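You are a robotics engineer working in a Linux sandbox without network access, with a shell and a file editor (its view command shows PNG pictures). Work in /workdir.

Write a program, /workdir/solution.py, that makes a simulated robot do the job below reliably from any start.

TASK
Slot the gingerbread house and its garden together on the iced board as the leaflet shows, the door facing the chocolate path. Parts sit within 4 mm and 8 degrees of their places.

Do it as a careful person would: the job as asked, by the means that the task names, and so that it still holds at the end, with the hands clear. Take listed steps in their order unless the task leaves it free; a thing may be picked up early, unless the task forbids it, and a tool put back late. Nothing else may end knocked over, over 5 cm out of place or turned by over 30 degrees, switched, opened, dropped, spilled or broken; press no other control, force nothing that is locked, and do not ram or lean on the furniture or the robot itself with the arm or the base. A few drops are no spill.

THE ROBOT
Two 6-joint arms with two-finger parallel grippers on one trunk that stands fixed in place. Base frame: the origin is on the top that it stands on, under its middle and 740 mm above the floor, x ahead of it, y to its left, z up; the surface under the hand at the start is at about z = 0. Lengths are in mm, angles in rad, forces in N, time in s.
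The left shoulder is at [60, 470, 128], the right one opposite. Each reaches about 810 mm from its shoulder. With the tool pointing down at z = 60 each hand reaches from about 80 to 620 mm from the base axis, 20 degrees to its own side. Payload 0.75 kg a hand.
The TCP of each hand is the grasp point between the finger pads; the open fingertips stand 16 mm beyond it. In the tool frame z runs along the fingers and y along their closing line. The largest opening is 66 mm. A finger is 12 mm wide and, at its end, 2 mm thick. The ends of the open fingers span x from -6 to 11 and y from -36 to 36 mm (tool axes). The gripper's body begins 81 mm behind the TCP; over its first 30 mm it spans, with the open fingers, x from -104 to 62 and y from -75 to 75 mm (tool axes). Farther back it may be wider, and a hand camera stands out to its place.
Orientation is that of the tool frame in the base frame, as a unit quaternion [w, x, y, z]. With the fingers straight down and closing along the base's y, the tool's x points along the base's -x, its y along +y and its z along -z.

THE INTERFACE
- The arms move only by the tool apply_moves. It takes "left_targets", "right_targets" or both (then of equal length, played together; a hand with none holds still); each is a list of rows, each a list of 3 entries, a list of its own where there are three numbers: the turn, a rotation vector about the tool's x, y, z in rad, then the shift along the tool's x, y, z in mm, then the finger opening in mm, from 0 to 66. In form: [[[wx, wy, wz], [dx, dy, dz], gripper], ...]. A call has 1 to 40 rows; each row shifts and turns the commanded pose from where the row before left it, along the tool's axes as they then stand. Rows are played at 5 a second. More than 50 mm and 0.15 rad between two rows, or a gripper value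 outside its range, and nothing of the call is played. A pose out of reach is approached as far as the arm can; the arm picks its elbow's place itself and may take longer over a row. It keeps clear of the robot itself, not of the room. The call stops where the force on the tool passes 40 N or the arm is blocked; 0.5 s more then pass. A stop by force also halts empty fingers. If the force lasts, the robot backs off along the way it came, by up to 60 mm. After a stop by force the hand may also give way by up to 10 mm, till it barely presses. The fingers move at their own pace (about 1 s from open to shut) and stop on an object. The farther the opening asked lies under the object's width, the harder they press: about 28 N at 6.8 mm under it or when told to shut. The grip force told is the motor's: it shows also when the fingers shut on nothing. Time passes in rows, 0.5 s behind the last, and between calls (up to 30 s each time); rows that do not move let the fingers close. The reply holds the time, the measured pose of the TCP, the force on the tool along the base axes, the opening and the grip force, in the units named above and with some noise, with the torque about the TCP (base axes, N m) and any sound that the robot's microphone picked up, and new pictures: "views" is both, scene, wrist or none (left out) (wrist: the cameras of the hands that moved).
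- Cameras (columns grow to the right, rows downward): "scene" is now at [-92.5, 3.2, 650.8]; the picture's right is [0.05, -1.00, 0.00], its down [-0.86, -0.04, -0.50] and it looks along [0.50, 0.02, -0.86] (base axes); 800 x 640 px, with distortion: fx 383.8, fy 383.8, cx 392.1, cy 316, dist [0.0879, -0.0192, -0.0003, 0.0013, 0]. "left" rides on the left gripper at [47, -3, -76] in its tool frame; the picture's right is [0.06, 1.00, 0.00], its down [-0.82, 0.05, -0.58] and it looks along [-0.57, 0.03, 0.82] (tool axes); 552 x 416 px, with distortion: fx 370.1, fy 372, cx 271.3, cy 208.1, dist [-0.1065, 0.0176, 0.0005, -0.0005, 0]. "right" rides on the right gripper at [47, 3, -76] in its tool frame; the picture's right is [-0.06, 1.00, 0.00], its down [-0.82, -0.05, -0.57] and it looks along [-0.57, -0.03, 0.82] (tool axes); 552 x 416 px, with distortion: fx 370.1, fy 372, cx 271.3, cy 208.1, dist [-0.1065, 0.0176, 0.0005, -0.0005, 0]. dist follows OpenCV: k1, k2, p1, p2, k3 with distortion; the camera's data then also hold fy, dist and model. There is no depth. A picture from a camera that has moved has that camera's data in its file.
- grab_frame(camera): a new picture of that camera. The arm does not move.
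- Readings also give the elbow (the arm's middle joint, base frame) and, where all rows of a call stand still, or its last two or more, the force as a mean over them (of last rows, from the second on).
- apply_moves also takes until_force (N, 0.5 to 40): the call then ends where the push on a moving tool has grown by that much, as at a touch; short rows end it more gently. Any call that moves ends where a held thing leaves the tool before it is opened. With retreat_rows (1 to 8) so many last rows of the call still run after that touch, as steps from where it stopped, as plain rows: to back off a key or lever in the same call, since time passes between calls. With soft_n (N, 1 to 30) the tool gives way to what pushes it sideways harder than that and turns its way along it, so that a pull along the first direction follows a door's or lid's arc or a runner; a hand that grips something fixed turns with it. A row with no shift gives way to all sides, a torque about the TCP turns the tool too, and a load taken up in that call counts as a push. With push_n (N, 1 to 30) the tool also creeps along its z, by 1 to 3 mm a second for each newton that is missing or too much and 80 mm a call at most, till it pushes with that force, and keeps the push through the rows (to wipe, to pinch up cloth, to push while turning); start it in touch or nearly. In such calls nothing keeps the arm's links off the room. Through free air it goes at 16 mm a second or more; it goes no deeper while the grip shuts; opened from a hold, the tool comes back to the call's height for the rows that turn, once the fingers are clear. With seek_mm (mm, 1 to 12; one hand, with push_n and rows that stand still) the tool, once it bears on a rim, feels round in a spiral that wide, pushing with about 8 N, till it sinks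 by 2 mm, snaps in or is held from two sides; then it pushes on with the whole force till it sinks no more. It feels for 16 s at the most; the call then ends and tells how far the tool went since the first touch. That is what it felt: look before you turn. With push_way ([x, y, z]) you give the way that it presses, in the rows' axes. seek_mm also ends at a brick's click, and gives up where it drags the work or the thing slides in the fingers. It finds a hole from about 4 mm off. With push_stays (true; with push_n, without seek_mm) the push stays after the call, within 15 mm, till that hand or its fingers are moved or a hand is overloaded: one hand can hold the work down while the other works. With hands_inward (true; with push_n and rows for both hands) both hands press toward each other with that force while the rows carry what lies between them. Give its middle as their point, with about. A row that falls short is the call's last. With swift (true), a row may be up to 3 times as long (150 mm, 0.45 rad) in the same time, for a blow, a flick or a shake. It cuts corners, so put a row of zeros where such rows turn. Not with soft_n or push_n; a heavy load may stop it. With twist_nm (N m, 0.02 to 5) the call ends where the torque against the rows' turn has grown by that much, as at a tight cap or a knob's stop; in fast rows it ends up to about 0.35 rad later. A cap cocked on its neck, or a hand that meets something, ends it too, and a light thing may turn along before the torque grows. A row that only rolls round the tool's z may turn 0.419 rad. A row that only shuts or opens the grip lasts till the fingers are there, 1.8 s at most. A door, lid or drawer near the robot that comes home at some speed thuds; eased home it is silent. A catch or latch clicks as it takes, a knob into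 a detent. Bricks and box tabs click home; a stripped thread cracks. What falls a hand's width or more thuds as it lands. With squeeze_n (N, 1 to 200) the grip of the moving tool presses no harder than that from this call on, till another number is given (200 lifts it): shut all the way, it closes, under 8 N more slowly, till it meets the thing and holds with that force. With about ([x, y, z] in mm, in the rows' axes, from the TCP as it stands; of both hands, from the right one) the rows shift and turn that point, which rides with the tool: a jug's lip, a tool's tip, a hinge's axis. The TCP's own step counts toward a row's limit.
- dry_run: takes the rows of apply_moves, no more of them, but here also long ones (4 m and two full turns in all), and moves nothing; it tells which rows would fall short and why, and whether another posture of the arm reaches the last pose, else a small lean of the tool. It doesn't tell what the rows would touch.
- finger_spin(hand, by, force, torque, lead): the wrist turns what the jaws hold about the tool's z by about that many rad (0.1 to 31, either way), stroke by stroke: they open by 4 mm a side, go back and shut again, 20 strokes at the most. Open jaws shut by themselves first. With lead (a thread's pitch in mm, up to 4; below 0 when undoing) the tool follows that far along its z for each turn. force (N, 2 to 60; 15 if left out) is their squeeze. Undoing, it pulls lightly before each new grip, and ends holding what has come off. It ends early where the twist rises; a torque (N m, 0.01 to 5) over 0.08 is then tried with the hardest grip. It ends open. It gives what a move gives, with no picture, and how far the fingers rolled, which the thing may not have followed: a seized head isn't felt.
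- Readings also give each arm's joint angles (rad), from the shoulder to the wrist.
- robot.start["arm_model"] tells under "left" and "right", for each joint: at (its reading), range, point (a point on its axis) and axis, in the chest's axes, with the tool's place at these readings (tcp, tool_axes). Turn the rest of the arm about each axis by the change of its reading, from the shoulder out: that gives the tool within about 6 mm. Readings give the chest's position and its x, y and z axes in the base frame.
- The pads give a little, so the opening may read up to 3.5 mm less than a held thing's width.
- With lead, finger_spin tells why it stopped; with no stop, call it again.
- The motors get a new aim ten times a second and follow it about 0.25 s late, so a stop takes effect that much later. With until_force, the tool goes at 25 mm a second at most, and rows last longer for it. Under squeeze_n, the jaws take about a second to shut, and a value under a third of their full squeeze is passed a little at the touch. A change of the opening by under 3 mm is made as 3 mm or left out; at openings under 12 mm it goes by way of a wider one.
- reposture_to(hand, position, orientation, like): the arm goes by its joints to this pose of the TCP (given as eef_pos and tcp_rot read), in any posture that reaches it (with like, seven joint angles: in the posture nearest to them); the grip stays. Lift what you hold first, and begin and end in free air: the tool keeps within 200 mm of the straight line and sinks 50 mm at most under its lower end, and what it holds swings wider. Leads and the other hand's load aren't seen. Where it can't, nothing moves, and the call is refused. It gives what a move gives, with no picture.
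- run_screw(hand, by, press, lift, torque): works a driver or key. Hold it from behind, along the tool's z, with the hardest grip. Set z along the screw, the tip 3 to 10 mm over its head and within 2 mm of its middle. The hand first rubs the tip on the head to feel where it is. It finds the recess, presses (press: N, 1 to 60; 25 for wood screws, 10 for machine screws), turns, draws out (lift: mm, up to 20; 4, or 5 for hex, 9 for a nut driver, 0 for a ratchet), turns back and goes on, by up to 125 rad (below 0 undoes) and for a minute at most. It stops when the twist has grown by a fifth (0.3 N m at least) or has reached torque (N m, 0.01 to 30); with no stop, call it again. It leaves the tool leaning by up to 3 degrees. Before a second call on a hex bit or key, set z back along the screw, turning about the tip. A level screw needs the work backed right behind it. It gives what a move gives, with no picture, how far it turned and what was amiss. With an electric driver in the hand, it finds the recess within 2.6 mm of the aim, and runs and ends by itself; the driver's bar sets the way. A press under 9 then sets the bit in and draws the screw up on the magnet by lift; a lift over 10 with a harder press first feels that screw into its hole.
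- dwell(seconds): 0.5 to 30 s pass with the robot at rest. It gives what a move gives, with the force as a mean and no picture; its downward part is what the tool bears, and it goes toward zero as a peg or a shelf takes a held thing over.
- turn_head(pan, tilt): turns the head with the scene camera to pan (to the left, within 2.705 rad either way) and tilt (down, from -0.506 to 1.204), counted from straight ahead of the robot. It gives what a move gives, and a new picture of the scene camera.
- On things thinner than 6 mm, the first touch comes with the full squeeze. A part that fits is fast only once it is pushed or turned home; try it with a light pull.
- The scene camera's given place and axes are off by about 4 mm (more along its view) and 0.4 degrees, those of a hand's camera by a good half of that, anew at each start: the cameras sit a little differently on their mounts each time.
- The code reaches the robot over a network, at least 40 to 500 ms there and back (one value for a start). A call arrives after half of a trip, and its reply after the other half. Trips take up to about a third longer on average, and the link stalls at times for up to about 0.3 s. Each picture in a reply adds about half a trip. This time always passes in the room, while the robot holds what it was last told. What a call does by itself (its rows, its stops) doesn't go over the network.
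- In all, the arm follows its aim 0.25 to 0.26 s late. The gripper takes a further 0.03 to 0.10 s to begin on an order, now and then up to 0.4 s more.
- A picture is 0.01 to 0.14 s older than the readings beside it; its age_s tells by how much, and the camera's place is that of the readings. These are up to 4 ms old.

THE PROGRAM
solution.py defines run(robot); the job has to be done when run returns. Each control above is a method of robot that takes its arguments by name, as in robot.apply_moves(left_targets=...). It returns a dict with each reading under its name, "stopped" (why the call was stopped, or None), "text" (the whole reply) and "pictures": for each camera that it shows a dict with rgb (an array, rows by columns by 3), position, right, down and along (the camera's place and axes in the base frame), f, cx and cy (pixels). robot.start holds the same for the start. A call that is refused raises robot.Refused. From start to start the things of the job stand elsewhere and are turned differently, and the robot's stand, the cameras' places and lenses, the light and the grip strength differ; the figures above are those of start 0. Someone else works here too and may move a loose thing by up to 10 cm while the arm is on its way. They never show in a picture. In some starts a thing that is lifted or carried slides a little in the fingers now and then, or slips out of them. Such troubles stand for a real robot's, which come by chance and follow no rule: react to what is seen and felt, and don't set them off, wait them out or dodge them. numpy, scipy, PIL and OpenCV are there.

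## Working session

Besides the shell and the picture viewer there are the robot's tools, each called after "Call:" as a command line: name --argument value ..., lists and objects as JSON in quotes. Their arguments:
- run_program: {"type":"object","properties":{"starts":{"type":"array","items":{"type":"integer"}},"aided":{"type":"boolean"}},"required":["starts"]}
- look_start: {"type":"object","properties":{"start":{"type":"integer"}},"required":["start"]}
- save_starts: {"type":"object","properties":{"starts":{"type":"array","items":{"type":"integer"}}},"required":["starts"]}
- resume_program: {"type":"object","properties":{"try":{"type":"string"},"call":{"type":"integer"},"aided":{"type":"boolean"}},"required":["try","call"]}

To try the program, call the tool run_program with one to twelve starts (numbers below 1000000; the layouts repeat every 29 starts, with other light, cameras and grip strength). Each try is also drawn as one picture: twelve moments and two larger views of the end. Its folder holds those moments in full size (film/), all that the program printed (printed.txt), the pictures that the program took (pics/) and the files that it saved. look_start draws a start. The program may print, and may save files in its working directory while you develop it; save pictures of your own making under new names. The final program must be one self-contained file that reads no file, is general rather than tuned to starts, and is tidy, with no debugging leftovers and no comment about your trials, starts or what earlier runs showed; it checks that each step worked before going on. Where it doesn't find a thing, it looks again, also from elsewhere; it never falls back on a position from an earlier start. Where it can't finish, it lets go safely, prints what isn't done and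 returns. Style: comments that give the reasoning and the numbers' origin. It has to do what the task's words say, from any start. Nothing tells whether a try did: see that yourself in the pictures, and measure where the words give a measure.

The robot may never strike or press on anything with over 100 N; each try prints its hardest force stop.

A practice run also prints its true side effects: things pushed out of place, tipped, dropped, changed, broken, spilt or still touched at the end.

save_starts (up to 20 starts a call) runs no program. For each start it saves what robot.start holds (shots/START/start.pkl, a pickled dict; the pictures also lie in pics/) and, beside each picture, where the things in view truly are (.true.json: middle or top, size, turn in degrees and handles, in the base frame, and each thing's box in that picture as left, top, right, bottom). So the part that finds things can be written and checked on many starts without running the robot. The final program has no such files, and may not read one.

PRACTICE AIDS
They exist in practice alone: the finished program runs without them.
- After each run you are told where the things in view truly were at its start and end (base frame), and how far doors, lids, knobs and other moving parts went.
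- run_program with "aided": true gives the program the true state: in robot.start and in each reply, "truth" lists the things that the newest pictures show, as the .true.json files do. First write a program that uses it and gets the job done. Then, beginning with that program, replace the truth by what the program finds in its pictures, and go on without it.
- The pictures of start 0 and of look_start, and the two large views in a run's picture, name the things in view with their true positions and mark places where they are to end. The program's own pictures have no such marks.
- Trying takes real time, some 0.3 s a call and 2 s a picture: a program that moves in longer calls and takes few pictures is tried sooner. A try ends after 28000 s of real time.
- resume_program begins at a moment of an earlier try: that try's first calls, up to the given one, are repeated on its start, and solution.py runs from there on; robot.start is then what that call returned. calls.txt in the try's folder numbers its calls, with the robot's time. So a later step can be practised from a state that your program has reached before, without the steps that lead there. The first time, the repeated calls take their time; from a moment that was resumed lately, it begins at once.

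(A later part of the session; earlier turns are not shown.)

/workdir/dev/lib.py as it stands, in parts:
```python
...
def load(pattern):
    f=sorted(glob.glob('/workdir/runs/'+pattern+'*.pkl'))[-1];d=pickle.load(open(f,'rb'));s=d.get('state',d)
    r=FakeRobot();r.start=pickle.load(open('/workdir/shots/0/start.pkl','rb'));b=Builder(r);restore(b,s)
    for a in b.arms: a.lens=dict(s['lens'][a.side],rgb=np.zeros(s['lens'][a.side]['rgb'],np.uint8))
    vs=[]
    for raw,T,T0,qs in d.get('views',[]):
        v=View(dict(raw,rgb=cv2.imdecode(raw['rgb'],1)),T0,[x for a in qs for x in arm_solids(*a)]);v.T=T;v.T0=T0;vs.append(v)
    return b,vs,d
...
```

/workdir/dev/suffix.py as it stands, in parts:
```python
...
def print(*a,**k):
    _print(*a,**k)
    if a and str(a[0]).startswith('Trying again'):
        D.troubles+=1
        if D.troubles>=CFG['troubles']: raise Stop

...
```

```bash
cd /workdir && cat src/60_plan.py dev/suffix.py sm | cut -c1-200
```

```text
# --------------------------------------------------------------------------- keeping clear

FAR = 40.0      # gaps wider than this are all alike


def post(x, y, radius, height):
    return Solid((x - radius, -height, y - radius), (x + radius, 0, y + radius), [circle(x, y, radius)]), FLAT


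# The table, the trunk, and the room's wall, which stands about 130 mm to the left of the left shoulder.
FURNITURE = [(Solid((-900, -900, -300), (900, 900, 0)), np.eye(4)), post(-30, 0, 60, 700),
             (Solid((-900, 585, 0), (900, 900, 900)), np.eye(4))]
SHOULDER_ZONES = [post(x, y, 115, 450) for x, y, _ in SHOULDER.values()]       # the robot refuses a hand in there


def gaps(points, radii, solids):
    """For each set of balls, the narrowest gap to any of the solids."""
    result = np.full(len(points), FAR)
    low, high = points.min(1) - np.max(radii), points.max(1) + np.max(radii)
    for solid, T in solids:
        centre, half = T[:3, :3] @ solid.middle + T[:3, 3], np.abs(T[:3, :3]) @ solid.half
        near = norm(np.maximum(np.maximum(low - centre, centre - high) - half, 0)) < np.maximum(result, 1e-9)
        if near.any():
            local = (points[near] - T[:3, 3]) @ T[:3, :3]
            result[near] = np.minimum(result[near], (solid.distance(local) - radii).min(1))
    return result


def clearance(side, q, opening, solids, cargo=None):
    """For each set of joint angles, how near the arm comes to anything; cargo are points in the tool's axes."""
    *frames, tool = links(side, q)
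    limbs = np.concatenate([apply(frame, balls) for frame, balls in zip(frames, LINK_BALLS)], 1)
    result = gaps(limbs, LINK_RADIUS, solids + FURNITURE)
    hand = hand_at(tool, opening)
    solids, split = solids + FURNITURE + SHOULDER_ZONES, 2 * len(FINGER_BALLS)
    groups = [(hand[:, :split], HAND_BALLS[:split, 3]), (hand[:, split:], HAND_BALLS[split:, 3])]
    for points, radii in groups + ([] if cargo is None else [(apply(tool, cargo), 1.0)]):
        result = np.minimum(result, gaps(points, radii, solids))
    return result


def plan_path(side, start, goal, gap_at, margin, random):
    """A path of straight lines in joint space that keeps margin; near its ends only what they keep themselves.
    It is the shortest way through a cloud of poses, whose lines are checked only when they are wanted."""
    ends = np.array([start, goal])
    end_gaps = gap_at(ends)

    def clear(q):
        away = norm((q[:, None] - ends) * LEVER)
        return gap_at(q) >= np.minimum(margin, (end_gaps - 1 + margin / 100 * away).min(1))

    def line_clear(a, b):
        distance, turn = extent(side, a, b)
        q = np.linspace(a, b, int((distance + 130 * turn) / 12) + 3)[1:-1]
        return clear(q[len(q) // 8::4]).all() and clear(q).all()

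    if line_clear(start, goal):
        return [start, goal]
    nodes, checked = ends, {(0, 1): False}
    tools, between = forward(side, ends)[:, None], forward(side, np.linspace(start, goal, 6)[1:-1])[:, None]
    steps = np.outer([30, 70, 130, 200], Z)
    fresh = np.concatenate([shift(steps) @ tools, tools @ shift(-steps), shift(steps) @ between]).reshape(-1, 4, 4)
    fresh = solve_joints(side, fresh)
    for spread in (0.25, 0.45, 0.7):
        fresh = np.vstack([fresh, start + random.random((30, 1)) * (goal - start) + random.normal(0, spread, (30, 6))])
        fresh = np.clip(fresh, JOINT_LOW, JOINT_HIGH)
        nodes, fresh = np.vstack([nodes, fresh[clear(fresh)]]), fresh[:0]
        lengths = norm((nodes[:, None] - nodes) * LEVER) + 40
        for _ in range(60):
            for (i, j), good in checked.items():
                if not good:
                    lengths[i, j] = lengths[j, i] = 0
            came_from = dijkstra(lengths, indices=1, return_predecessors=True)[1]
            if came_from[0] < 0:
                break
            chain = [0]
            while chain[-1] != 1:
                chain.append(came_from[chain[-1]])
            for line in map(tuple, np.sort(np.column_stack([chain[:-1], chain[1:]]))):
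                if line not in checked:
                    checked[line] = line_clear(*nodes[list(line)])
                if not checked[line]:
                    break
            else:
                return list(nodes[chain])
    return None


def viewpoints(arm, target, solids, distances, lowest):
    """Joint angles from which the arm's camera faces target, from all round and at least lowest degrees up.
    The target lies 22 degrees off the tool's axis, in the part of the picture that the fingers leave free."""
    azimuth, elevation, distance = grid(np.arange(0, 360, 24), np.arange(lowest, 80, 16), distances).T
    rays = -(rot(Z, azimuth * DEG) @ rot(Y, -elevation * DEG))[:, :, 0]
    eyes = pose(axes_from(rays, Z), target - rays * distance[:, None])
    q = solve_joints(arm.side, eyes[:, None] @ spin(Z, np.arange(0, 360, 45)) @ spin(Y, 22) @ shift(-arm.camera[:3, 3]))
    effort = np.where(joint_room(q) > 0.05, norm((q - arm.q) * LEVER), np.inf)
    chosen = []
    for _ in range(3):      # the handiest roll that is clear
        rows = np.flatnonzero(np.isfinite(effort).any(1))
        best = effort[rows].argmin(1)
        good = clearance(arm.side, q[rows, best], 66, solids) >= min(arm.margin + 6, FAR)
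        chosen += list(q[rows, best][good])
        effort[rows, best], effort[rows[good]] = np.inf, np.inf
    return np.reshape(chosen, (-1, 6))


# --------------------------------------------------------------------------- choosing grips
# A grip is the tool's pose in the part's axes, the width pinched, how far back
# along the tool the open fingers are clear of the part, and a cost.

GRIP = np.dtype([("T", float, (4, 4)), ("width", float), ("back", float), ("cost", float)])
SPARE = 7.0         # the fingers need to open at least so much beyond the part
TILTS = np.r_[np.arange(0, 360, 15), -22.5, -11, -6, 6, 11, 22.5] - 90


def way_out(shape, grips):
    """Sets how far each grip has to back off, and tells which fit the part, both shut and on that way."""
    radii = np.where(HAND_SLIDE.any(1), 0, HAND_BALLS[:, 3] + 4)
    free = gaps(hand_at(grips["T"], grips["width"]), radii, shape.solids) > -1
    going, points = free.copy(), hand_at(grips["T"], grips["width"] + SPARE)
    for back in range(0, 121, 6):
        if going.any():
            gap = gaps(points[going] - back * grips["T"][going, None, :3, 2], radii, shape.solids)
            grips["back"][going], free[going] = back, gap > 1.5
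            going[going] = (gap > 1.5) & (gap < 11)
    return free & ~going


@functools.cache
def all_grips(kind):
    """All round each pinch, most finely from above, and either way round."""
    grips = []
    for point, line, width, cost in kind.pinches:
        frames = pose(axes_from(line, Z if abs(line[2]) < 0.5 else X), point) @ spin(X, 90)
        frames = (frames @ spin(Y, TILTS))[:, None] @ spin(Z, [0, 180])
        for T in frames.reshape(-1, 4, 4) @ shift(-PINCH):
            grips.append((T, width, 0, cost))
            # For a part that lies on the table, the fingertips may pass its middle by under 3 mm only.
            down = unit(np.cross(line, Z)) * np.sign(np.cross(line, Z) @ T[:3, 2])
            if kind.can_lie and width != 8 and down @ T[:3, 2] > 0.5:
                beyond = ((apply(T, FINGER_TIP) - point) @ down).max()
                grips.append((shift((2.7 - beyond) * down) @ T, width, 0, cost + 0.5))
    grips = np.array(grips, GRIP)
    grips = grips[way_out(kind.shape, grips)]
    grips["cost"] += grips["back"] / 100
    return grips


def reach_cost(side, kind, P, grips, slack=0.0):
    """The joint angles for holding a part at P by the grips, and a cost: for joints near their
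    limits and for the twist that the part's weight puts on the pinch. Out of reach it is infinite."""
    tool = P @ grips["T"]
    q = solve_joints(side, tool)
    room = joint_room(q) + slack
    arm = apply(P, kind.shape.middle()) - apply(tool, PINCH)
    twisting = np.abs((np.cross(arm, Z) * tool[..., :3, 1]).sum(-1)) * kind.heft / 20
    return q, np.where(room > 0, 0.12 / (np.abs(room) + 0.05) + twisting, np.inf)


def dock_cost(side, kind, P, lift, grips, solids, slack=0.0):
    """The cost of each grip for taking up or setting down a part at P: the open hand
    must be able to come and go along its own axis, and the shut one along lift."""
    q, cost = reach_cost(side, kind, P, grips, slack)
    tool, gap = shift(3 * kind.lies(P) * Z) @ P @ grips["T"], np.full(len(grips), FAR)     # fingertips may touch the ground
    for back, up in ((0, 0), (1, 0), (0, 1), (0.5, 0), (0, 0.5)):
        good = np.flatnonzero(np.isfinite(cost))
        if not len(good):
            break
        there = solve_joints(side, shift(up * lift) @ tool[good] @ shift(np.outer(-back * grips["back"][good], Z)))
        width = grips["width"][good]
        gap[good] = np.minimum(gap[good], clearance(side, there, width + (0 if up else SPARE), solids))
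        fine = (joint_room(there) > -slack) & (np.abs(there - q[good]).max(1) < 0.9) & (gap[good] > 1 - 15 * slack)
        cost[good[~fine]] = np.inf
    return cost + 6 / (np.clip(gap, 0, 20) + 1)


# --------------------------------------------------------------------------- choosing routes
# Biscuit does not bear the squeeze of two hands at once. So where no single grip takes a part
# to its place, it stops over in a free slot of the board or on the table and is taken anew.

HOVER = 18.0        # how far over its first touch a part is held to be looked at
STOPOVER = 3.0      # what that costs: as much as a very tight grip
Route = collections.namedtuple("Route", "cost side grip target")        # the whole cost, and the first leg
NO_ROUTE = Route(np.inf, None, None, None)


def lift_of(part):
    """The straight move that frees a part from where it rests."""
    return 28 * Z if part.place is None else (part.place.depth + HOVER) * part.T[:3, 2]


def place_costs(side, kind, goal, place, grips, solids, slack=0.0):
    """For each way round that the part can sit, the cost of each grip there."""
    return np.array([dock_cost(side, kind, goal @ turn, (place.depth + HOVER) * place.up(goal), grips, solids, slack)
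                     for turn in kind.turns])


def flat_stops(room, part, firsts, lasts):
    """A few places on open table, or for a roof panel also on the board, that
    are in reach of the first grips, of the last ones, or of both."""
    kind, middle, board = part.kind, part.shape.middle(), room.board.solids()
    solids = solids_of(room.things(part, room.board)) + FURNITURE[1:] + SHOULDER_ZONES
    spots = grid(np.arange(100, 560, 25), np.arange(-360, 361, 30), [0])
    if part.name == "roof panel":
        spots[(np.abs(apply(inverse(room.board.T), spots)[:, :2]) < (125, 95)).all(1), 2] = BOARD_TOP
    spots = spots[gaps(spots[:, None] + 20 * Z, 0, solids) > 25]
    frames = (shift(spots)[:, None] @ spin(Z, np.arange(0, 360, 30))).reshape(-1, 4, 4)
    rests = (np.array(kind.stable)[:, None] @ kind.turns @ shift(-middle)).reshape(-1, 4, 4)
    rests[:, 2, 3] -= apply(rests, part.shape.skin)[..., 2].min(1)

    def hope(rest, poses, side, grips):
        grips = grips[gaps(hand_at(rest @ grips["T"], grips["width"]), HAND_BALLS[:, 3], FURNITURE[:1]) > -1]
        grips = grips[np.argsort(grips["cost"])[:8]]
        return (reach_cost(side, kind, poses[:, None], grips)[1] + grips["cost"]).min(1, initial=99)

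    poses, hopes = [], []
    for rest in rests:
        points = apply(frames @ rest, part.shape.skin[::1 + len(part.shape.skin) // 40])
        free = np.minimum(gaps(points, 0, solids), gaps(points, 0, board) + frames[:, 2, 3] * FAR)
        poses.append(frames[free > 10] @ rest)
        hopes.append([np.min([hope(rest, poses[-1], *option) for option in end.items()], 0) + 30 / free[free > 10]
                      for end in (firsts, lasts)])
    poses, (first, last), chosen = np.concatenate(poses), np.hstack(hopes), set()
    for cost, count in ((first + last, 6), (first, 3), (last, 3)):
        order = np.argsort(cost)[:min(300, (cost < 99).sum())]
        chosen.update(order[unlike(poses[order], part.shape, 45, count)])
    return [Place(part.name, inverse(room.board.T) @ poses[k], 4, middle, flat=True) for k in chosen]


def find_route(room, part, place, aside=False):
    """The cheapest Route to the place; with aside, the cheapest that first lays the part on the table.
    A grip that has the part already is judged more leniently, so that a little play does not overturn the plan."""
    kind, solids, holder = part.kind, solids_of(room.things(part)), part.holder()
    grips = all_grips(kind)

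    def docking(target, more=()):
        goal = target.goal(room.board)
        return np.array([place_costs(side, kind, goal, target, grips, solids + solids_of(more)).min(0) for side in SHOULDER])

    def first_leg(target, dock, onward):
        if holder:
            cost = place_costs(holder.side, kind, target.goal(room.board), target, holder.held_by(), solids, 0.06).min()
            return Route(cost + onward, holder.side, holder.grip, target)
        arm, index = np.unravel_index((leaving + dock).argmin(), dock.shape)
        return Route((leaving + dock).min() + onward, list(SHOULDER)[arm], grips[index], target)

    def feasible(costs):
        options = {side: grips.copy() for side in SHOULDER}
        for side, cost in zip(SHOULDER, costs):
            options[side]["cost"] = cost
        return {side: option[np.isfinite(option["cost"])] for side, option in options.items()}

    arriving = docking(place, room.forerunners(place) if aside else ())
    if holder:
        firsts = {holder.side: holder.held_by()}
    else:
        leaving = np.array([dock_cost(side, kind, part.T, lift_of(part), grips, solids) for side in SHOULDER]) + grips["cost"]
        firsts = feasible(leaving)
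    routes, stops, docks = [NO_ROUTE] + [first_leg(place, arriving, 0)] * (not aside), [], []
    # Stopovers are sought only while the best route costs more than any through them would.
    for flat, enough in ((False, 99 if holder else 6), (True, 99 if holder else 7 + 3 * (part.name not in LOOSE))):
        if min(route.cost for route in routes) < enough or not any(map(len, firsts.values())):
            break
        stops += flat_stops(room, part, firsts, feasible(arriving + grips["cost"])) if flat else room.free_slots(part)
        docks += [docking(stop) for stop in stops[len(docks):]]
        if stops:
            # A biscuit that stands on its edge may topple, so that costs twice.
            fees = np.array([STOPOVER * (1 + (stop.flat and part.name not in LOOSE)) for stop in stops])
            legs = (np.array(docks)[:, None] + docks + grips["cost"]).min((2, 3))
            onward = fees + (docks + arriving + grips["cost"]).min((1, 2))
            for _ in range(2):
                onward = np.minimum(onward, fees + (legs + onward).min(1))
            routes += [first_leg(stop, dock, min(cost, 50) if aside else cost)
                       for stop, dock, cost in zip(stops, docks, onward) if stop.flat or not aside]
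    return min(routes, key=lambda route: route.cost)


# ---- development only
import pickle,time,glob,os,sys,traceback
np.set_printoptions(suppress=True,linewidth=220,precision=1)
CFG=dict(stop_after=None,troubles=4,skip=(),verbose=1)
#CFG
class D: n=0;t=0;t0=time.time();truth=None;depth=0;k=0;shots=[];calls=[]
def P(*a): print('%4d %4.0f %4.0fs'%(D.n,D.t,time.time()-D.t0),' '*D.depth,*a,flush=True)
_call=Arm.call
def call(self,control,**k):
    r=_call(self,control,**k);D.n+=1;D.t=r['t'];D.last=r
    if r.get('truth') and r['pictures']: D.truth=r['truth']['things'] if isinstance(r['truth'],dict) else r['truth']
    D.calls.append((D.n,self.side,control.__name__,self.q.copy(),self.motors.copy(),self.aim.copy(),self.gap,r[self.side+'_ft_force'],self.squeeze))
    if self.load and self.squeeze>14.5 and not getattr(self,'hard',0): P('HARD',self.side,self.gap,self.squeeze)
    self.hard=self.squeeze>14.5
    if r['stopped'] or 'heard' in r['text'] or 'out of reach' in r['text']: P('!!',self.side,r['stopped'],[l for l in r['text'].split('\n') if 'heard' in l or 'reach' in l],r[self.side+'_ft_force'])
    return r
Arm.call=call
KEY={'wall':'side wall','man':'gingerbread man'}
def vs_truth(part):
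    if not D.truth: return ''
    c=[t for t in D.truth if KEY.get(part.name,part.name) in t['name']]
    if not c: return 'no truth'
    t=min(c,key=lambda t:norm(t['centre']-part.middle()))
    return 'est-true %s tilt %.0f/%.0f yaw %.0f/%.0f'%(part.middle()-t['centre'],np.degrees(np.arccos(part.T[2,2])),t['tilt'],np.degrees(np.arctan2(part.T[1,0],part.T[0,0])),t['yaw'])
def draw(view,things,others):
    im=view.rgb.copy()
    for t in things:
        m=view.visible_marks(t,others)
        if not len(m): continue
        uv,n,_=view.edges(m,t.T);off,cl=view.match(m,uv,n,2)
        for p,o,c in zip(uv,off,cl):
            cv2.circle(im,tuple(np.round(p*8).astype(int)),6,(0,255,0) if c>0 and abs(o)<.8 else (255,255,0) if c>0 else (255,0,255),-1,cv2.LINE_AA,3)
    return im
def state(b):
    r=b.room;fit_=[r.board,r.leaflet,r.rack,r.tray];pl=list(itertools.chain(*r.steps));owners=[None]+fit_+b.arms
    return dict(t=D.t,n=D.n,fit=[(f.T,f in r.fittings) for f in fit_],seat=b.scene_seat,lens={a.side:dict(a.lens,rgb=a.lens['rgb'].shape) for a in b.arms},
        parts=[(p.local,[o is p.parent for o in owners].index(True),p.known,pl.index(p.place) if p.place else None) for p in r.parts],
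        arms=[dict({k:getattr(a,k) for k in 'offset camera mount opening grip margin aim band q T gap squeeze motors'.split()},load=r.parts.index(a.load) if a.load else None) for a in b.arms],
        extra={k:v for k,v in b.__dict__.items() if isinstance(v,(int,float,bool,set))})
def restore(b,s):
    r=b.room;fit_=[r.board,r.leaflet,r.rack,r.tray];pl=list(itertools.chain(*r.steps));owners=[None]+fit_+b.arms
    for f,(T,k) in zip(fit_,s['fit']): f.T=T
    r.fittings=[f for f,(T,k) in zip(fit_,s['fit']) if k];b.scene_seat=s['seat'];r.put_in_order()
    for p,(l,o,k,i) in zip(r.parts,s['parts']):
        p.parent,p.local,p.known,p.place=owners[o],l,k,None if i is None else pl[i]
        if i is not None: pl[i].part=p
    for a,d in zip(b.arms,s['arms']):
        a.__dict__.update(d);a.load=None if d['load'] is None else r.parts[d['load']]
    b.__dict__.update(s['extra'])
def keep(tag,views,things,**more):
    b=D.b;D.k+=1;name='dbg/%04d_%03d_%s'%(D.n,D.k,tag.replace(' ','_'))
    if not views: return
    ims=[draw(v,things,b.room.things()) for v in views];h=max(i.shape[0] for i in ims)
    cv2.imwrite(name+'.jpg',np.hstack([cv2.copyMakeBorder(i,0,h-i.shape[0],0,0,0) for i in ims])[...,::-1])
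    pickle.dump(dict(state=state(b),views=[(v.raw,v.T,v.T0,v.qs) for v in views],truth=D.truth,**more),open(name+'.pkl','wb'))
_view=Team.view
def view(self,picture,T):
    v=_view(self,picture,T);v.T0=T;v.qs=[(a.side,a.q,a.gap) for a in self.arms]
    v.raw=dict(picture,rgb=cv2.imencode('.png',picture['rgb'])[1]);return v
Team.view=view
def wrap(cls,name,before=None,after=None,indent=True):
    f=getattr(cls,name) if cls else globals()[name]
    def g(*a,**k):
        x=before(*a,**k) if before else None
        D.depth+=indent
        try: r=f(*a,**k)
        finally: D.depth-=indent
        if after: after(r,x,*a,**k)
        return r
    if cls: setattr(cls,name,g)
    else: globals()[name]=g
def dT(A,B,p):
    d=drift(A@inverse(B),p);return '%s %s'%(d[:3],d[3:]/DEG)
def sup(views,p): return ' '.join('%.2f/%d'%v.support(p,D.b.room.things()) for v in views)
def a_pin(r,x,b,views,part,*a):
    P('pin',part.name,r,'' if r and sys._getframe(2).f_code.co_name=='measure' else sup(views,part),'moved',dT(part.T,x,part.middle()),vs_truth(part));keep('pin_'+part.name,views,[part],before=x,part=
wrap(Team,'pinpoint',lambda b,v,p,*a:p.T,a_pin)
def a_meas(r,x,b,views,part,place,*a):
    r and P('measured',sup(views,part),'board',sup(views,b.room.board),'off goal',dT(part.T,place.goal(b.room.board),apply(part.T,place.point)),'miss %.1f %.1f'%place.miss(part,b.room.board),'cams',*[
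wrap(Builder,'measure',None,a_meas)
def a_fp(r,x,room,views,part,near,*a):
    P('find',part.name,'%.2f'%r,part.middle(),vs_truth(part),'%.0fs'%(time.time()-x))
    if r>.35: keep('find_'+part.name,views,[part],near=near)
wrap(Room,'find_part',lambda *a:time.time(),a_fp)
wrap(Room,'find_fitting',None,lambda r,x,room,v,t:P('fitting',t.name,r,t.T[:2,3],'%.1f'%(turn_of(t.T)[2]/DEG),'%.2f/%d'%v.support(room.group(t)[0],room.group(t)[1])))
wrap(Room,'lose',lambda room,p:sys._getframe(2).f_code.co_name not in('note','pick') and P('LOSE',p.name),None,0)
def a_adj(r,x,b,s,g):
    if len(s)%6==0:
        res=np.array([drift(forward(a.side,m+a.offset)@a.camera@seen@inverse(b.room.board.T),b.room.board.middle()) for a,m,seen,w in s])
        P('calib',*[(1000*a.offset,drift(inverse(a.mount)@a.camera,0*X)*np.repeat([1,1000],3)) for a in b.arms],'res',res.std(0)*np.repeat([10,1000],3),b.room.board.T[:2,3])
wrap(Team,'adjust',None,a_adj)
wrap(Team,'identify',lambda b,s:P('identify at',s))
wrap(Room,'seek_fitting',None,lambda r,x,room,v,t,*a:len(v)>1 and (P('seek',t.name,r,t.T[:2,3],sup(v,room.group(t)[0])),keep('seek',v,[p for p in room.parts if p.parent is t])))
def g2s(g): return '%s w%.0f z%s b%d'%(apply(g['T'],PINCH).round(),g['width'],g['T'][:3,2],g['back'])
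wrap(None,'find_route',lambda *a:time.time(),lambda r,x,room,part,*a:P('route',part.name,r.side,'%.1f'%r.cost,g2s(r.grip) if r.side else '','' if r.target in (None,a[0]) else ('via',r.target.flat,(roo
wrap(Builder,'take',lambda b,a,p,g:P('TAKE',a.side,p.name,g2s(g)))
wrap(Builder,'insert',lambda b,a,p:P('INSERT',a.side,p.name,p.T[:3,3]))
wrap(Team,'misplaced',None,lambda r,x,b,v:(P('overview',*['%s %.2f/%d'%(p.name[:3],*s) for p in b.room.parts if p.known and not p.holder() for s in [v.support(p,b.room.things())] if s[1]>20 and s[0]<.
wrap(Builder,'recover',lambda b:P('RECOVER'))
wrap(Arm,'slide',lambda a,g,p,w,*r:(D.n,a.miss(g,p)@w),lambda r,x,a,g,p,w,*_:(CFG['verbose'] or r>1.5) and P('slide',a.side,'%.0f in %d, short %.1f, aside %.1f'%(x[1],D.n-x[0],r,norm(np.cross(a.miss(g
wrap(Arm,'settle',lambda *a:D.n,lambda r,x,a,g,p,w:CFG['verbose'] and P('settle',a.side,D.n-x,a.miss(g,p),'%.1f'%(norm(turn_of(inverse(a.T)@g))/DEG)))
wrap(Arm,'travel',lambda *a:D.t,lambda r,x,a,path:CFG['verbose']>1 and P('travel',a.side,len(path),a.T[:3,3],'err',a.miss(forward(a.side,path[-1]),0*X),'%.0fs'%(D.t-x)))
wrap(Arm,'set_opening',lambda a,o:(a.opening,a.gap,a.squeeze),lambda r,x,a,o:(o==0 and x[0] or x[0]==0 and o) and P('shut' if o==0 else 'open',a.side,'from %.1f/%.0f to %.1f/%.0f'%(*x[1:],a.gap,a.sque
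wrap(Descent,'corner_first',lambda w,a,t:P('corner first %.1f'%t))
wrap(Arm,'rezero',lambda a:a.aim,lambda r,x,a:a.aim is x and P('!! rezero refused'))
class Stop(Exception): pass
def b_adv(b,*a,**k):
    pickle.dump(state(b),open('state_%04d.pkl'%D.n,'wb'))
    if CFG['stop_after'] is not None and sum(p.place is not None for p in b.room.parts)>=CFG['stop_after']: raise Stop
wrap(Builder,'carry',b_adv,None,0)
wrap(Builder,'lay_down',lambda b,a:P('LAY DOWN',a.side))
wrap(Builder,'shove_tray',lambda b,p:P('SHOVE',p.middle()),lambda r,x,b,p:P('shoved',r,b.room.tray.T[:2,3]))
wrap(Builder,'find_in_hand',lambda b,a:a.load.T,lambda r,x,b,a:P('in hand',r,dT(a.load.T,x,a.T[:3,3])))
_print=print;D.troubles=0
def print(*a,**k):
    _print(*a,**k)
    if a and str(a[0]).startswith('Trying again'):
        D.troubles+=1
        if D.troubles>=CFG['troubles']: raise Stop

def run(robot):
    os.makedirs('dbg',exist_ok=True)
    if robot.start['t']>0:
        for f in sorted(glob.glob('/workdir/runs/*/state_*.pkl'))[::-1]:
            s=pickle.load(open(f,'rb'))
            if abs(s['t']-robot.start['t'])<.01 and norm(s['arms'][0]['motors']-read_joints(robot.start,'left'))<.01: break
        else: print('no state');return
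        robot.start['pictures']={k:dict(v,rgb=np.zeros(v['rgb'],np.uint8)) for k,v in s['lens'].items()}
    b=D.b=Builder(robot)
    if robot.start['t']>0:
        print('restored',f);restore(b,s);D.n=s['n'];_s=b.survey
        b.begin=lambda:None
        def once(): b.survey=_s
        b.survey=once
    _f=b.fill;b.fill=lambda p:p.name in CFG['skip'] or _f(p)
    try: b.build();b.withdraw()
    except Stop: pass
    except Exception: print('\n'.join(l for l in traceback.format_exc().split('\n') if '~' not in l and 'in g' not in l and 'r=f' not in l))
    for pl in itertools.chain(*b.room.steps): print('END',pl.name,pl.part and '%.1f %.1f'%pl.miss(pl.part,b.room.board),end='; ')
    try:
        for pan in (0,): b.overview(pan)
        t=next(t for t in D.truth if 'iced' in t['name']);B=level(*t['centre'][:2],0,t['yaw']);print('\nTRUE',end=' ')
        for pl in itertools.chain(*b.room.steps):
            m=apply(B@pl.T,KINDS[pl.name].shape.middle());c=[t['centre']-m for t in D.truth if KEY.get(pl.name,pl.name) in t['name']]
            e=min(c,key=norm) if c else None;print(pl.name[:4],'?' if e is None else '%.1f'%norm(e) if norm(e)<2 else B[:3,:3].T@e,end='; ')
    except Exception as e: print(repr(e))
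    print();P('finished');pickle.dump(D.calls,open('calls.pkl','wb'));print('\n'*3000)
#!/bin/bash
# sm RUN : summary of the troubles in each start of a run
cd /workdir; for d in runs/$1*; do echo "== $d"; grep -v '^$' $d/printed.txt | grep -E "${P:-Trying|!!|HARD|LOSE|slide|LAY|SHOVE|shoved|END|TRUE|finished|Error|File|Giving}" | cut -c1-${W:-260} | tail
```

```bash
cd /workdir && cat src/10_geometry.py | head -40 && grep -n "SLOT_DEPTH\|BEVEL\|BOARD_TOP" src/20_shapes.py | head && cat dev/ed.py && cat dev/c2.py && ls runs/058_start3/ | head -50
```

```text
import collections
import contextlib
import copy
import functools
import itertools

import cv2
import numpy as np
from scipy.optimize import least_squares
from scipy.sparse.csgraph import dijkstra
from scipy.spatial.transform import Rotation

X, Y, Z = np.eye(3)
DEG = np.pi / 180


class Trouble(Exception):
    """A step did not work; the caller looks again and plans anew."""


class NoWay(Trouble):
    """No path was found, and nothing has moved."""


# --------------------------------------------------------------------------- geometry
# Poses are 4 x 4 matrices. Most helpers also take whole stacks of them.

def rot(axis, angle=1.0):
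    v = np.asarray(axis, float) * np.asarray(angle, float)[..., None]
    return Rotation.from_rotvec(v.reshape(-1, 3)).as_matrix().reshape(v.shape + (3,))


def pose(rotation=np.eye(3), position=(0, 0, 0)):
    T = np.zeros(np.broadcast_shapes(np.shape(rotation)[:-2], np.shape(position)[:-1]) + (4, 4))
    T[..., :3, :3], T[..., :3, 3], T[..., 3, 3] = rotation, position, 1
    return T


def shift(position):
    return pose(position=position)
275:BOARD_TOP, SLOT_DEPTH = 26.0, 12.0
276:BEVEL = 2.4                 # how far down a slot's mouth narrows, by 2 mm all round
280:    shape = Shape().block((-150, -120, 0), (150, 120, BOARD_TOP))
285:            shape.paint(closed(mouth)[::-1], WHITE, [-BOARD_TOP])
286:        shape.paint(closed(circle(sense * 36, -75, 5.7))[::-1], WHITE, [-BOARD_TOP])
288:        shape.paint(closed(circle(x, y, 6.9))[::-1], WHITE, [-BOARD_TOP - 0.5])
def sub(f,a,b,n=1):
    import glob
    f=glob.glob('/workdir/src/%s*'%f)[0] if f.isdigit() else '/workdir/'+f
    s=open(f).read();assert a in s,(f,a);assert n!=1 or s.count(a)==1,('several',f,a)
    open(f,'w').write(s.replace(a,b))
def between(f,a,b,new):
    import glob
    f=glob.glob('/workdir/src/%s*'%f)[0] if f.isdigit() else '/workdir/'+f
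    s=open(f).read();i=s.index(a);j=s.index(b,i+1) if b else len(s)
    open(f,'w').write(s[:i]+new+s[j:])
from lib import *
np.set_printoptions(precision=1)
d=sorted(glob.glob('runs/'+sys.argv[1]+'*'))[-1];C=pickle.load(open(d+'/calls.pkl','rb'))
for r in sys.argv[2:]:
    a,b=map(int,r.split('-'));f=sorted(glob.glob(d+'/dbg/%04d_*pin*.pkl'%a))[-1];S=pickle.load(open(f,'rb'));s=S['state']
    room=Room();room.board.T=s['fit'][0][0];i=S['part'];local,owner=s['parts'][i][:2];side=('left','right')[owner-5];name=room.parts[i].name
    T=forward(side,s['arms'][owner-5]['q'])@local
    place=min((p for p in room.places if p.name==name),key=lambda p:norm((room.board.T@p.T)[:3,3]-T[:3,3]));G=room.board.T@place.T
    print(name,side,'slot x axis',G[:3,0])
    for n,sd,_,q,m,aim,gap,f,*sq in C:
        if a<=n<=b and sd==side:
            E=min((inverse(G)@forward(side,q)@local@t for t in room.parts[i].kind.turns),key=lambda e:norm(turn_of(e)))
            print(n,apply(E,place.point)-place.point,turn_of(E)/DEG,f)
calls.pkl
calls.txt
dbg
film
film.png
pics
printed.txt
solution.py
state_0097.pkl
state_0171.pkl
state_0255.pkl
state_0332.pkl
state_0406.pkl
state_0501.pkl
state_0580.pkl
state_0666.pkl
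state_0734.pkl
state_0799.pkl
state_0861.pkl
state_0921.pkl
state_0985.pkl
state_1059.pkl
state_1134.pkl
state_1203.pkl
state_1271.pkl
state_1407.pkl
state_1490.pkl
state_1771.pkl
state_1799.pkl
state_2085.pkl
state_2113.pkl
state_2388.pkl
state_2437.pkl
state_2590.pkl
state_2651.pkl
```

```bash
cd /workdir && cat > tmp/g.py <<'E'
import pickle,glob,numpy as np
# pre-position landings: gap before (wide) -> gap after, for landings 7..12
rows=[]
for f in glob.glob('/workdir/runs/058*/calls.pkl'):
    C=pickle.load(open(f,'rb'))
    for side in('left','right'):
        c=[x for x in C if x[1]==side and x[2]=='dwell']
        for a,b in zip(c,c[1:]):
            if a[6]>b[6]+3.2 and 7.6<b[6]<12.5 and b[8]<6 : rows.append((a[6],b[6],b[8]))
r=np.array(sorted(rows));np.set_printoptions(suppress=True,precision=1,linewidth=200)
print(len(r));print(' '.join('%.1f>%.1f'%(a,b) for a,b,c in r))
E
./py tmp/g.py
```

```text
0
```

```bash
cd /workdir && cat > tmp/g.py <<'E'
import pickle,glob,numpy as np
rows=[]
for f in glob.glob('/workdir/runs/058*/calls.pkl'):
    C=pickle.load(open(f,'rb'))
    txt=[l for l in open(f.replace('calls.pkl','calls.txt')) if l.strip()]
    if not rows: print(set(x[2] for x in C),len(C),len(txt),txt[300:303])
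    for side in('left','right'):
        c=[x for x in C if x[1]==side]
        g=[];
        for a,b in zip(c,c[1:]):
            if abs(a[6]-b[6])<0.15 and (not g or abs(g[-1][0]-b[6])>0.5): g.append((b[6],b[8]))
        for a,b in zip(g,g[1:]):
            if a[0]>b[0]+3.2 and 7.6<b[0]<12.5 and b[1]<6: rows.append((a[0],b[0]))
print(len(rows));print(' '.join('%.1f>%.1f'%r for r in sorted(rows)))
E
./py tmp/g.py
```

```text
{'call'} 1510 1510 ['301 577.8 s reposture_to\n', '302 578.6 s apply_moves\n', '303 579.4 s apply_moves\n']
78
15.0>8.0 22.2>8.0 23.0>9.2 23.4>11.4 23.6>10.0 24.0>9.1 24.0>10.4 24.0>10.4 24.1>10.4 24.1>10.8 24.2>10.6 24.4>9.2 24.4>9.2 24.4>9.2 24.4>9.6 24.4>9.6 24.4>10.0 24.4>10.4 24.4>10.4 24.5>10.1 24.5>10.9 24.6>9.2 24.6>9.3 24.6>9.4 24.6>9.4 24.6>9.4 24.8>9.2 24.8>9.6 24.8>9.6 24.8>9.7 24.8>9.7 24.8>9.7 24.8>10.0 24.8>10.1 24.8>10.1 24.8>10.4 25.0>10.6 25.1>10.1 25.2>10.0 25.2>10.1 25.2>10.1 25.2>10.4 25.2>10.4 25.2>10.4 25.2>10.4 25.2>10.4 25.2>10.4 25.2>10.4 25.2>10.4 25.2>10.4 25.2>10.4 25.2>10.8 25.2>11.0 25.3>10.2 25.3>10.2 25.3>10.2 25.3>10.2 25.4>10.4 25.4>10.4 25.4>10.6 25.5>10.4 25.5>10.4 25.5>10.4 25.5>10.7 25.6>9.7 25.6>10.4 25.6>10.4 25.6>10.6 25.6>10.8 26.3>9.2 26.3>11.5 26.4>9.6 26.4>10.4 26.6>10.4 26.6>10.7 26.6>11.9 27.0>10.4 27.0>10.8
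```

```bash
cd /workdir && grep -v '^$' runs/058_start3/printed.txt | awk '$1>=1271 && $1<=1700' | cut -c1-210 | head -70
```

```text
1271 1888 1103s  overview
1271 1888 1103s  route fence left 1.5 [ 0.  0. 33.] w8 z[-0.  0. -1.] b36  1s
1271 1888 1110s  route fence right 9.0 [ 0.  0. 33.] w8 z[ 0.1 -0.  -1. ] b36 ('via', True, array([125., -60.,   0.])) 6s
1271 1888 1110s  TAKE left fence [ 0.  0. 33.] w8 z[-0.  0. -1.] b36
1277 1910 1116s   pin fence True 0.97/35 moved [-0.8  1.4 -0.4] [-0.1 -0.2  0.1] est-true [ 2.4  0.4 -1.7] tilt 1/0 yaw 150/150
1294 1926 1121s   shut left from 10.0/0 to 7.4/10
1301 1931 1124s  INSERT left fence [  98. -100.   14.]
1311 1959 1140s    pin fence True  moved [-2.4  2.2 -1.2] [-0.9 -0.   0. ] est-true [ 2.6 -1.5 -0.7] tilt 1/1 yaw 83/-97
1311 1959 1140s   measured 0.90/37 0.80/114 0.81/103 board 0.20/4 0.97/63 0.97/77 off goal [ 3.6 -1.4 31. ] [-0.6  0.2 -0.4] miss 31.2 0.8 cams 1.4 0.9 1.2
1311 1959 1140s   corner first 8.0
1324 1970 1149s     !! left stopped in row 1 (left hand): the held thing left the tool; the commanded pose is now the measured one ['heard: crash'] [0.9, -0.8, 0.9]
1331 1976 1151s  RECOVER
1332 1977 1151s   LOSE fence
1335 1980 1152s   open left from 0.0/0 to 15.2/0
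1348 2000 1160s   fitting board True [350.4  30.4] 82.5 0.71/1666
1348 2000 1161s   fitting leaflet True [ 526.9 -270.3] -88.0 0.52/639
1348 2000 1161s   fitting rack True [393.2 390. ] -92.2 0.82/200
1348 2000 1161s   fitting tray True [ 364.  -256.4] -87.0 0.53/352
1349 2001 1162s   fitting board True [350.4  30.4] 82.5 0.71/1666
1349 2001 1162s   fitting leaflet True [ 526.8 -270.4] -87.9 0.52/639
1349 2001 1162s   fitting rack True [393.2 390. ] -92.2 0.81/200
1349 2001 1162s   fitting tray True [ 363.5 -257.5] -85.8 0.54/352
1349 2001 1163s   overview
1349 2001 1163s   identify at [344.1 394.4  15. ]
1356 2018 1169s    find fence 0.00 [464.7 119.3  70.3] est-true [ 53.7 369.3  37.3] tilt 8/0 yaw 83/-87 0s
1356 2018 1169s   identify at [293.6 395.4  15. ]
1360 2029 1173s    find fence 0.00 [464.7 119.3  70.3] est-true [ 53.7 369.3  37.3] tilt 8/0 yaw 83/-87 0s
1360 2029 1173s   identify at [394.6 399.1  15. ]
1364 2040 1177s    find fence 0.00 [464.7 119.3  70.3] est-true [ 53.7 369.3  37.3] tilt 8/0 yaw 83/-87 0s
1364 2040 1177s   identify at [444.1 361.   15. ]
1368 2051 1182s    find fence 0.00 [464.7 119.3  70.3] est-true [ 53.7 369.3  37.3] tilt 8/0 yaw 83/-87 0s
1368 2051 1182s   identify at [ 364.2 -254.5   15. ]
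1373 2068 1188s    find fence 0.00 [464.7 119.3  70.3] est-true [ 53.7 369.3  37.3] tilt 8/0 yaw 83/-87 0s
1382 2088 1197s   identify at [448.9 127.8  15. ]
1386 2098 1203s    find fence 0.28 [452.8 129.5  52.4] est-true [ 41.8 379.5  19.4] tilt 3/0 yaw 75/-87 1s
1386 2098 1203s   identify at [436.2 103.9  15. ]
1390 2118 1211s    find fence 0.33 [445.9 121.6  52.1] est-true [ 34.9 371.6  19.1] tilt 8/0 yaw -108/-87 2s
1390 2118 1212s   identify at [464.9 168.   15. ]
1395 2136 1219s    find fence 0.35 [447.1 117.3  53.4] est-true [ 36.1 367.3  20.4] tilt 5/0 yaw 76/-87 1s
1397 2140 1222s    find fence 0.26 [449.3 120.9  55.9] est-true [ 38.3 370.9  22.9] tilt 8/0 yaw 74/-87 2s
1399 2146 1225s   identify at [ 283.5 -168.1   15. ]
1404 2158 1229s    find fence 0.00 [449.3 120.9  55.9] est-true [ 38.3 370.9  22.9] tilt 8/0 yaw 74/-87 0s
1407 2165 1237s  route fence right 8.9 [ 0.  0. 33.] w8 z[ 0.1 -0.  -1. ] b36 ('via', True, array([150., -60.,   0.])) 5s
1407 2165 1237s  TAKE right fence [ 0.  0. 33.] w8 z[ 0.1 -0.  -1. ] b36
1412 2180 1242s   pin fence True 0.94/30 moved [-1.4  0.7 -0. ] [-0.4 -0.1 -1.6] est-true [ 0.9 -3.1 -0. ] tilt 0/0 yaw -87/-87
1450 2223 1256s   shut right from 10.0/0 to 7.4/11
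1458 2230 1259s  INSERT right fence [-115.9  186.8    0. ]
1463 2253 1272s    pin fence True  moved [ 1.7  0.5 -2. ] [ 0.7  0.7 -0.4] est-true [ 3.8 -0.6 -3. ] tilt 1/1 yaw -120/60
1463 2253 1272s   measured 0.88/45 0.90/130 board 0.75/4 0.00/0 off goal [ 0.3  1.3 20. ] [ 0.7  0.6 -0.4] miss 20.0 1.0 cams 0.4 1.0
1476 2267 1282s    pin fence True  moved [-0.7  0.1 -0.8] [-0.1  0.2  0.2] est-true [ 3.8  0.3 -2.6] tilt 0/0 yaw -119/61
1476 2267 1282s   measured 0.89/45 0.86/110 board 0.00/0 0.00/0 off goal [-2.2  0.4  0.2] [-0.2 -0.3  0.6] miss 2.3 0.7 cams 0.7 0.5
1479 2271 1283s   open right from 7.4/12 to 25.2/0
1489 2279 1287s    pin fence True  moved [-0.2 -0.1 -2.8] [ 0.4 -0.4 -0.1] est-true [ 3.6  0.4 -2.6] tilt 1/0 yaw -120/61
1489 2279 1287s   measured 0.98/44 0.91/168 board 0.96/16 0.00/0 off goal [-2.4  0.6 -2.3] [ 0.2 -0.8  0.6] miss 3.4 1.0 cams 0.7 0.2
1490 2280 1288s  overview
1490 2280 1288s  route fence left 1.6 [ 0.  0. 33.] w8 z[ 0.2 -0.  -1. ] b36  1s
1490 2280 1288s  TAKE left fence [ 0.  0. 33.] w8 z[ 0.2 -0.  -1. ] b36
1496 2300 1295s   pin fence True 0.97/42 moved [ 0.3 -0.5  0.1] [-0.4 -0.3  0. ] est-true [ 3.9  0.1 -2.2] tilt 1/0 yaw -119/61
1525 2329 1305s   shut left from 10.4/0 to 7.4/9
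1533 2335 1308s  INSERT left fence [  98. -100.   14.]
1540 2356 1319s    pin fence True  moved [ 0.7  2.2 -2. ] [-0.4 -1.5 -0.7] est-true [ 3.1  0.1 -0.8] tilt 2/1 yaw 82/82
1540 2356 1319s   measured 0.94/28 0.68/115 board 0.84/48 0.66/63 off goal [ 2.6 -1.9 28.2] [-0.2 -1.3 -1. ] miss 28.3 1.7 cams 0.5 1.5
1540 2356 1319s   corner first -8.0
1553 2368 1328s    slide left 13 in 11, short 3.6, aside 2.1 f [-6.9, 5.6, 4.1]
1554 2369 1330s    pin fence True  moved [ 1.2  1.2 -0.3] [-7.6  2.1  0.3] est-true [ 4.9  1.8 -4.4] tilt 0/13 yaw 83/83
1554 2369 1330s   measured 0.58/43 board 0.82/60 off goal [-1.  -0.1 11.9] [-0.   1.2  0.5] miss 11.9 1.3 cams 0.3
1561 2375 1334s    pin fence True  moved [-0.  -0.2  0.2] [-1.1 -0.8 -0.1] est-true [ 4.8  1.7 -2.9] tilt 1/13 yaw 83/83
1561 2375 1334s   measured 0.72/44 board 0.74/56 off goal [-0.6 -1.1 25.4] [-1.6  0.5  0.4] miss 25.4 1.7 cams 0.3
1561 2375 1334s   corner first -8.0
1574 2386 1342s    slide left 16 in 9, short 4.6, aside 1.4 f [9.7, -9.9, 0.3]
```

```bash
cd /workdir && sed -n 195,290p src/20_shapes.py | cut -c1-190; cat src/25_hand.py | cut -c1-170 | head -60
```

```text
    peg = under_apex(30.9 + np.array([8, 8, 4.5, -4.5, -8, -8]), np.array([0, 10, 16, 16, 10, 0]))
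    side = [(37.7, 0), (40.4, 8), (40.4, 38), (49.6, 38), (49.6, 8), (52.3, 0), (65, 0), (65, 69.8), *peg, (0, APEX)]
    if door:
        shape = Shape().plate(mirrored(arc(0, 33.5, 15, 90, 0, 5), [(15, 0)], side))
        shape.icing(np.vstack([[(19, 12)], arc(0, 34, 19, 0, 180, 13), [(-19, 12)]]))
    else:
        shape = Shape().plate(mirrored(side), holes=[circle(0, 50, 15.5, 6)])
        shape.icing(closed(circle(0, 50, 20)))
    return shape


def roof_shape():
    """Its origin is under the middle of the ridge edge; x runs down the slope and z out of it."""
    shape = Shape(FLAT).plate(rectangle(0, 92, -70, 70), -8, 0,
                              holes=[rectangle(21, 39.3, y - 4.9, y + 4.9) for y in (-40, 40)])
    shape.plate(circle(50, 0, 10), -21, -8, RED).plate(circle(50, 0, 7.6), -28, -26, RED)
    y = np.arange(-66.6, 66.7, 1.11)
    for cusp, crest, phase in ((7, 17.5, 0), (48.5, 58.3, 11.1), (63, 73.3, 0), (78.3, 88.3, 11.1)):
        row = np.column_stack([cusp + (crest - cusp) * np.abs(np.sin(np.pi * (y - phase) / 22.2)), y])
        shape.icing(row, depths=[-8.4])
    return shape.icing([(1.8, -68), (1.8, 68)], 2.0, [-8.4])


def chimney_shape():
    shape = Shape().plate(mirrored([(0, 10.5), (15.2, 0), (19, 0), (19, 41.5)]), -14, 14)
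    for z in (15.7, 25.7, 35.7):
        shape.icing([(-17, z), (17, z)], 1.0, (-14.2, 14.2))
    shape.frame = FLAT
    shape.plate(rectangle(-19, 19, -14, 14), -46, -41.5, WHITE)
    return shape.paint(closed(rectangle(-11, 11, -7, 7))[::-1], WHITE, [-46])


def tree_shape():
    tiers = [(25, 20.3), (12.7, 44.3), (20, 44.3), (9, 66.3), (14.3, 66.3), (0, 95)]
    shape = Shape().plate(mirrored([(12, 0), (12, 20.3)], tiers))
    shape.paint(closed(mirrored([(23.4, 21.3), (11.1, 45.3), (18.4, 45.3), (7.4, 67.3), (12.7, 67.3), (0, 92.8)])), GREEN)
    return shape.icing([(-14.7, 31.7), (0, 27.7), (14.7, 31.7)]).icing([(-10.7, 54.7), (0, 50.7), (10.7, 54.7)])


def snowman_shape():
    shape = Shape().plate(mirrored([(12, 0)], arc(0, 34, 20.8, -54.8, 58, 10), arc(0, 62, 14.8, -30, 42, 6),
                                   [(15, 72), (15, 76.7), (9, 76.7), (9, 91)]))
    for radius, z, first, last in ((19.8, 34, -90, 50), (13.8, 62, -35, 45)):
        shape.paint(arc(0, z, radius, first, last, 12), WHITE)
        shape.paint(arc(0, z, radius, 180 - last, 180 - first, 12), WHITE)
    return shape.paint(closed(rectangle(-12.5, 12.5, 49.7, 53.3)), RED)


def man_shape():
    shape = Shape().plate(mirrored([(12, 0), (12, 12.3), (21.8, 12.3), (21.8, 20), (20, 22), (12.3, 41), (12.3, 52.3)],
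                                   arc(21, 58.7, 6.3, -90, 90, 5), [(6, 65)], arc(0, 79.2, 12.3, -60, 90, 9)),
                          holes=[np.array([(-6, 20.5), (6, 20.5), (0, 30.5)])])
    for sense in (-1, 1):
        shape.icing(np.multiply([(5.5, 24.7), (10.5, 28.7), (13, 25), (18, 30)], (sense, 1)), 1.0)
    return shape


def lollipop_shape():
    """The disc is bevelled down to the white swirl on its faces."""
    shape = Shape().plate(circle(0, 58, 15, 28), -3.2, 3.2, RED)
    for y, arm in itertools.product((-4.6, 4.6), (58, 178, 298)):
        swirl = [arc(0, 58, r, arm - 30 * (r - 8), 0, 1)[0] for r in np.arange(6, 12.1, 0.5)]
        shape.icing(np.multiply(swirl, (-np.sign(y), 1)), 0.8, [y])
    shape.block((-13, -4.5, 45), (13, 4.5, 71), [circle(0, 58, 13)]).block((-3.25, -3.25, 0), (3.25, 3.25, 44))
    shape.skin = np.vstack([shape.skin, grid([-2.3, 2.3], [-2.3, 2.3], np.arange(7, 43, 7))])
    round_foot = rot(Z, np.arange(16) * np.pi / 8) @ X
    shape.rim(3.25 * round_foot, -Z, round_foot, EITHER)
    return shape.icing([(0, 0), (0, 42)], 3.25, [0], EITHER)


def fence_shape():
    tips = [(x, 42 if step % 2 else 50) for step, x in enumerate(np.arange(0, 37, 7.2))][::-1]
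    shape = Shape().plate(mirrored([(26, 0), (26, 12.3), (36, 12.3)], tips))
    for x in np.arange(-2, 3) * 14.4:
        shape.paint(closed(mirrored([(4.9, 14.5), (4.9, 42), (0, 47.3)]) + (x, 0)), WHITE)
    return shape


# The board's origin is on the table under its middle; the chocolate path runs toward -y.
BOARD_TOP, SLOT_DEPTH = 26.0, 12.0
BEVEL = 2.4                 # how far down a slot's mouth narrows, by 2 mm all round


def board_shape():
    shape = Shape().block((-150, -120, 0), (150, 120, BOARD_TOP))
    shape.frame = FLAT
    for sense in (-1, 1):
        for x, y, width, length in ((45, 35, 12.6, 129), (116, 60, 29, 12.5), (112, -45, 29, 12.5), (98, -100, 57, 12.6)):
            mouth = rectangle(-width / 2, width / 2, -length / 2, length / 2) + (sense * x, y)
            shape.paint(closed(mouth)[::-1], WHITE, [-BOARD_TOP])
        shape.paint(closed(circle(sense * 36, -75, 5.7))[::-1], WHITE, [-BOARD_TOP])
    for x, y in ((0, -26), (2, -46), (-2, -66), (2, -86), (0, -105)):
        shape.paint(closed(circle(x, y, 6.9))[::-1], WHITE, [-BOARD_TOP - 0.5])
    return shape

# --------------------------------------------------------------------------- the robot's body
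# Rows of z, x from, x to, y from, y to in the tool's axes, from the task's figures and from
# pictures that each hand took of the other. A finger's y counts from its inner face.

FINGER = [(16, 0, 10.5, 0, 2), (0, -6, 14, 0, 8.7), (-48, -30, 30, 0, 28), (-81, -30, 30, 0, 28)]
PALM = [[(-76, -30, 30, -75, 75), (-105, -30, 30, -75, 75)],        # the fingers' rail
        [(-77, 44, 62, -22, 22), (-100, 30, 66, -22, 22)],          # the camera
        [(-95, -100, -30, -22, 22), (-142, -118, -30, -22, 22)],    # the block opposite
        [(-105, -42, 30, -35, 35), (-165, -42, 30, -35, 35)]]       # the motor
PINCH = np.array([5.0, 0, 9])       # the fingers' faces meet at a slight angle, so they hold near their tips
FINGER_TIP = np.array([(0, 0, 16), (10.5, 0, 16)])
LINK_RADIUS = 48.0


def loft(rows):
    """The solid for such rows, and balls (x, y, z, radius) on its skin: fine at the fingertips, coarser behind."""
    z, x0, x1, y0, y1 = np.array(rows, float)[::-1].T
    front, side = (np.column_stack([np.r_[b, a[::-1]], np.r_[z, z[::-1]]]) for a, b in ((x0, x1), (y0, y1)))
    solid = Solid((x0.min(), y0.min(), z[0]), (x1.max(), y1.max(), z[-1]), [front], [side])
    balls, height = [], z[-1]
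    while True:
        spacing = min(3.5 + 0.12 * (16 - height), 16)
        a, b, c, d = (np.interp(height, z, v) for v in (x0, x1, y0, y1))
        layer = grid(np.linspace(a, b, round((b - a) / spacing + 0.4) + 1),
                     np.linspace(c, d, round((d - c) / spacing + 0.4) + 1), [height], [0.4 * (spacing - 3.5)])
        rim = np.isin(layer[:, 0], (a, b)) | np.isin(layer[:, 1], (c, d))
        balls.append(layer[rim | (height == z[-1])])
        if height == z[0]:
            return solid, np.vstack(balls)
        height = max(height - spacing, z[0])


FINGER_SOLID, FINGER_BALLS = loft(FINGER)
PALM_SOLIDS, PALM_BALLS = zip(*map(loft, PALM))
# The palm is known less well than the fingers, so its balls are 4 mm fatter.
HAND_BALLS = np.vstack([FINGER_BALLS, FINGER_BALLS * (1, -1, 1, 1), np.vstack(PALM_BALLS) + (0, 0, 0, 4)])
HAND_SLIDE = np.outer(np.repeat([0.5, -0.5, 0], [len(FINGER_BALLS)] * 2 + [sum(map(len, PALM_BALLS))]), Y)
LINK_SOLIDS = [Solid((-40, -45, -30), (100, 45, 340)), Solid((-42, -45, -35), (42, 45, 335)),
               Solid((-42, -45, -35), (42, 45, 50))]
LINK_BALLS = [np.linspace(UPPER_ARM / 2, UPPER_ARM, 4), np.linspace(0 * Z, FOREARM * Z, 8)[1:], np.array([35 * Z])]


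def hand_solids(tool, opening):
    fingers = [(FINGER_SOLID, tool @ np.diag([1., sense, 1, 1]) @ shift(opening / 2 * Y)) for sense in (1, -1)]
    return fingers + [(solid, tool) for solid in PALM_SOLIDS]


def hand_at(T, opening):
    """The middles of the hand's balls for each of these tool poses and openings."""
    return (HAND_BALLS[:, :3] + np.multiply.outer(opening, HAND_SLIDE)) @ np.swapaxes(T[:, :3, :3], 1, 2) + T[:, None, :3, 3]


def arm_solids(side, q, opening):
    *frames, tool = links(side, q)
    return list(zip(LINK_SOLIDS, frames)) + hand_solids(tool, opening)
```

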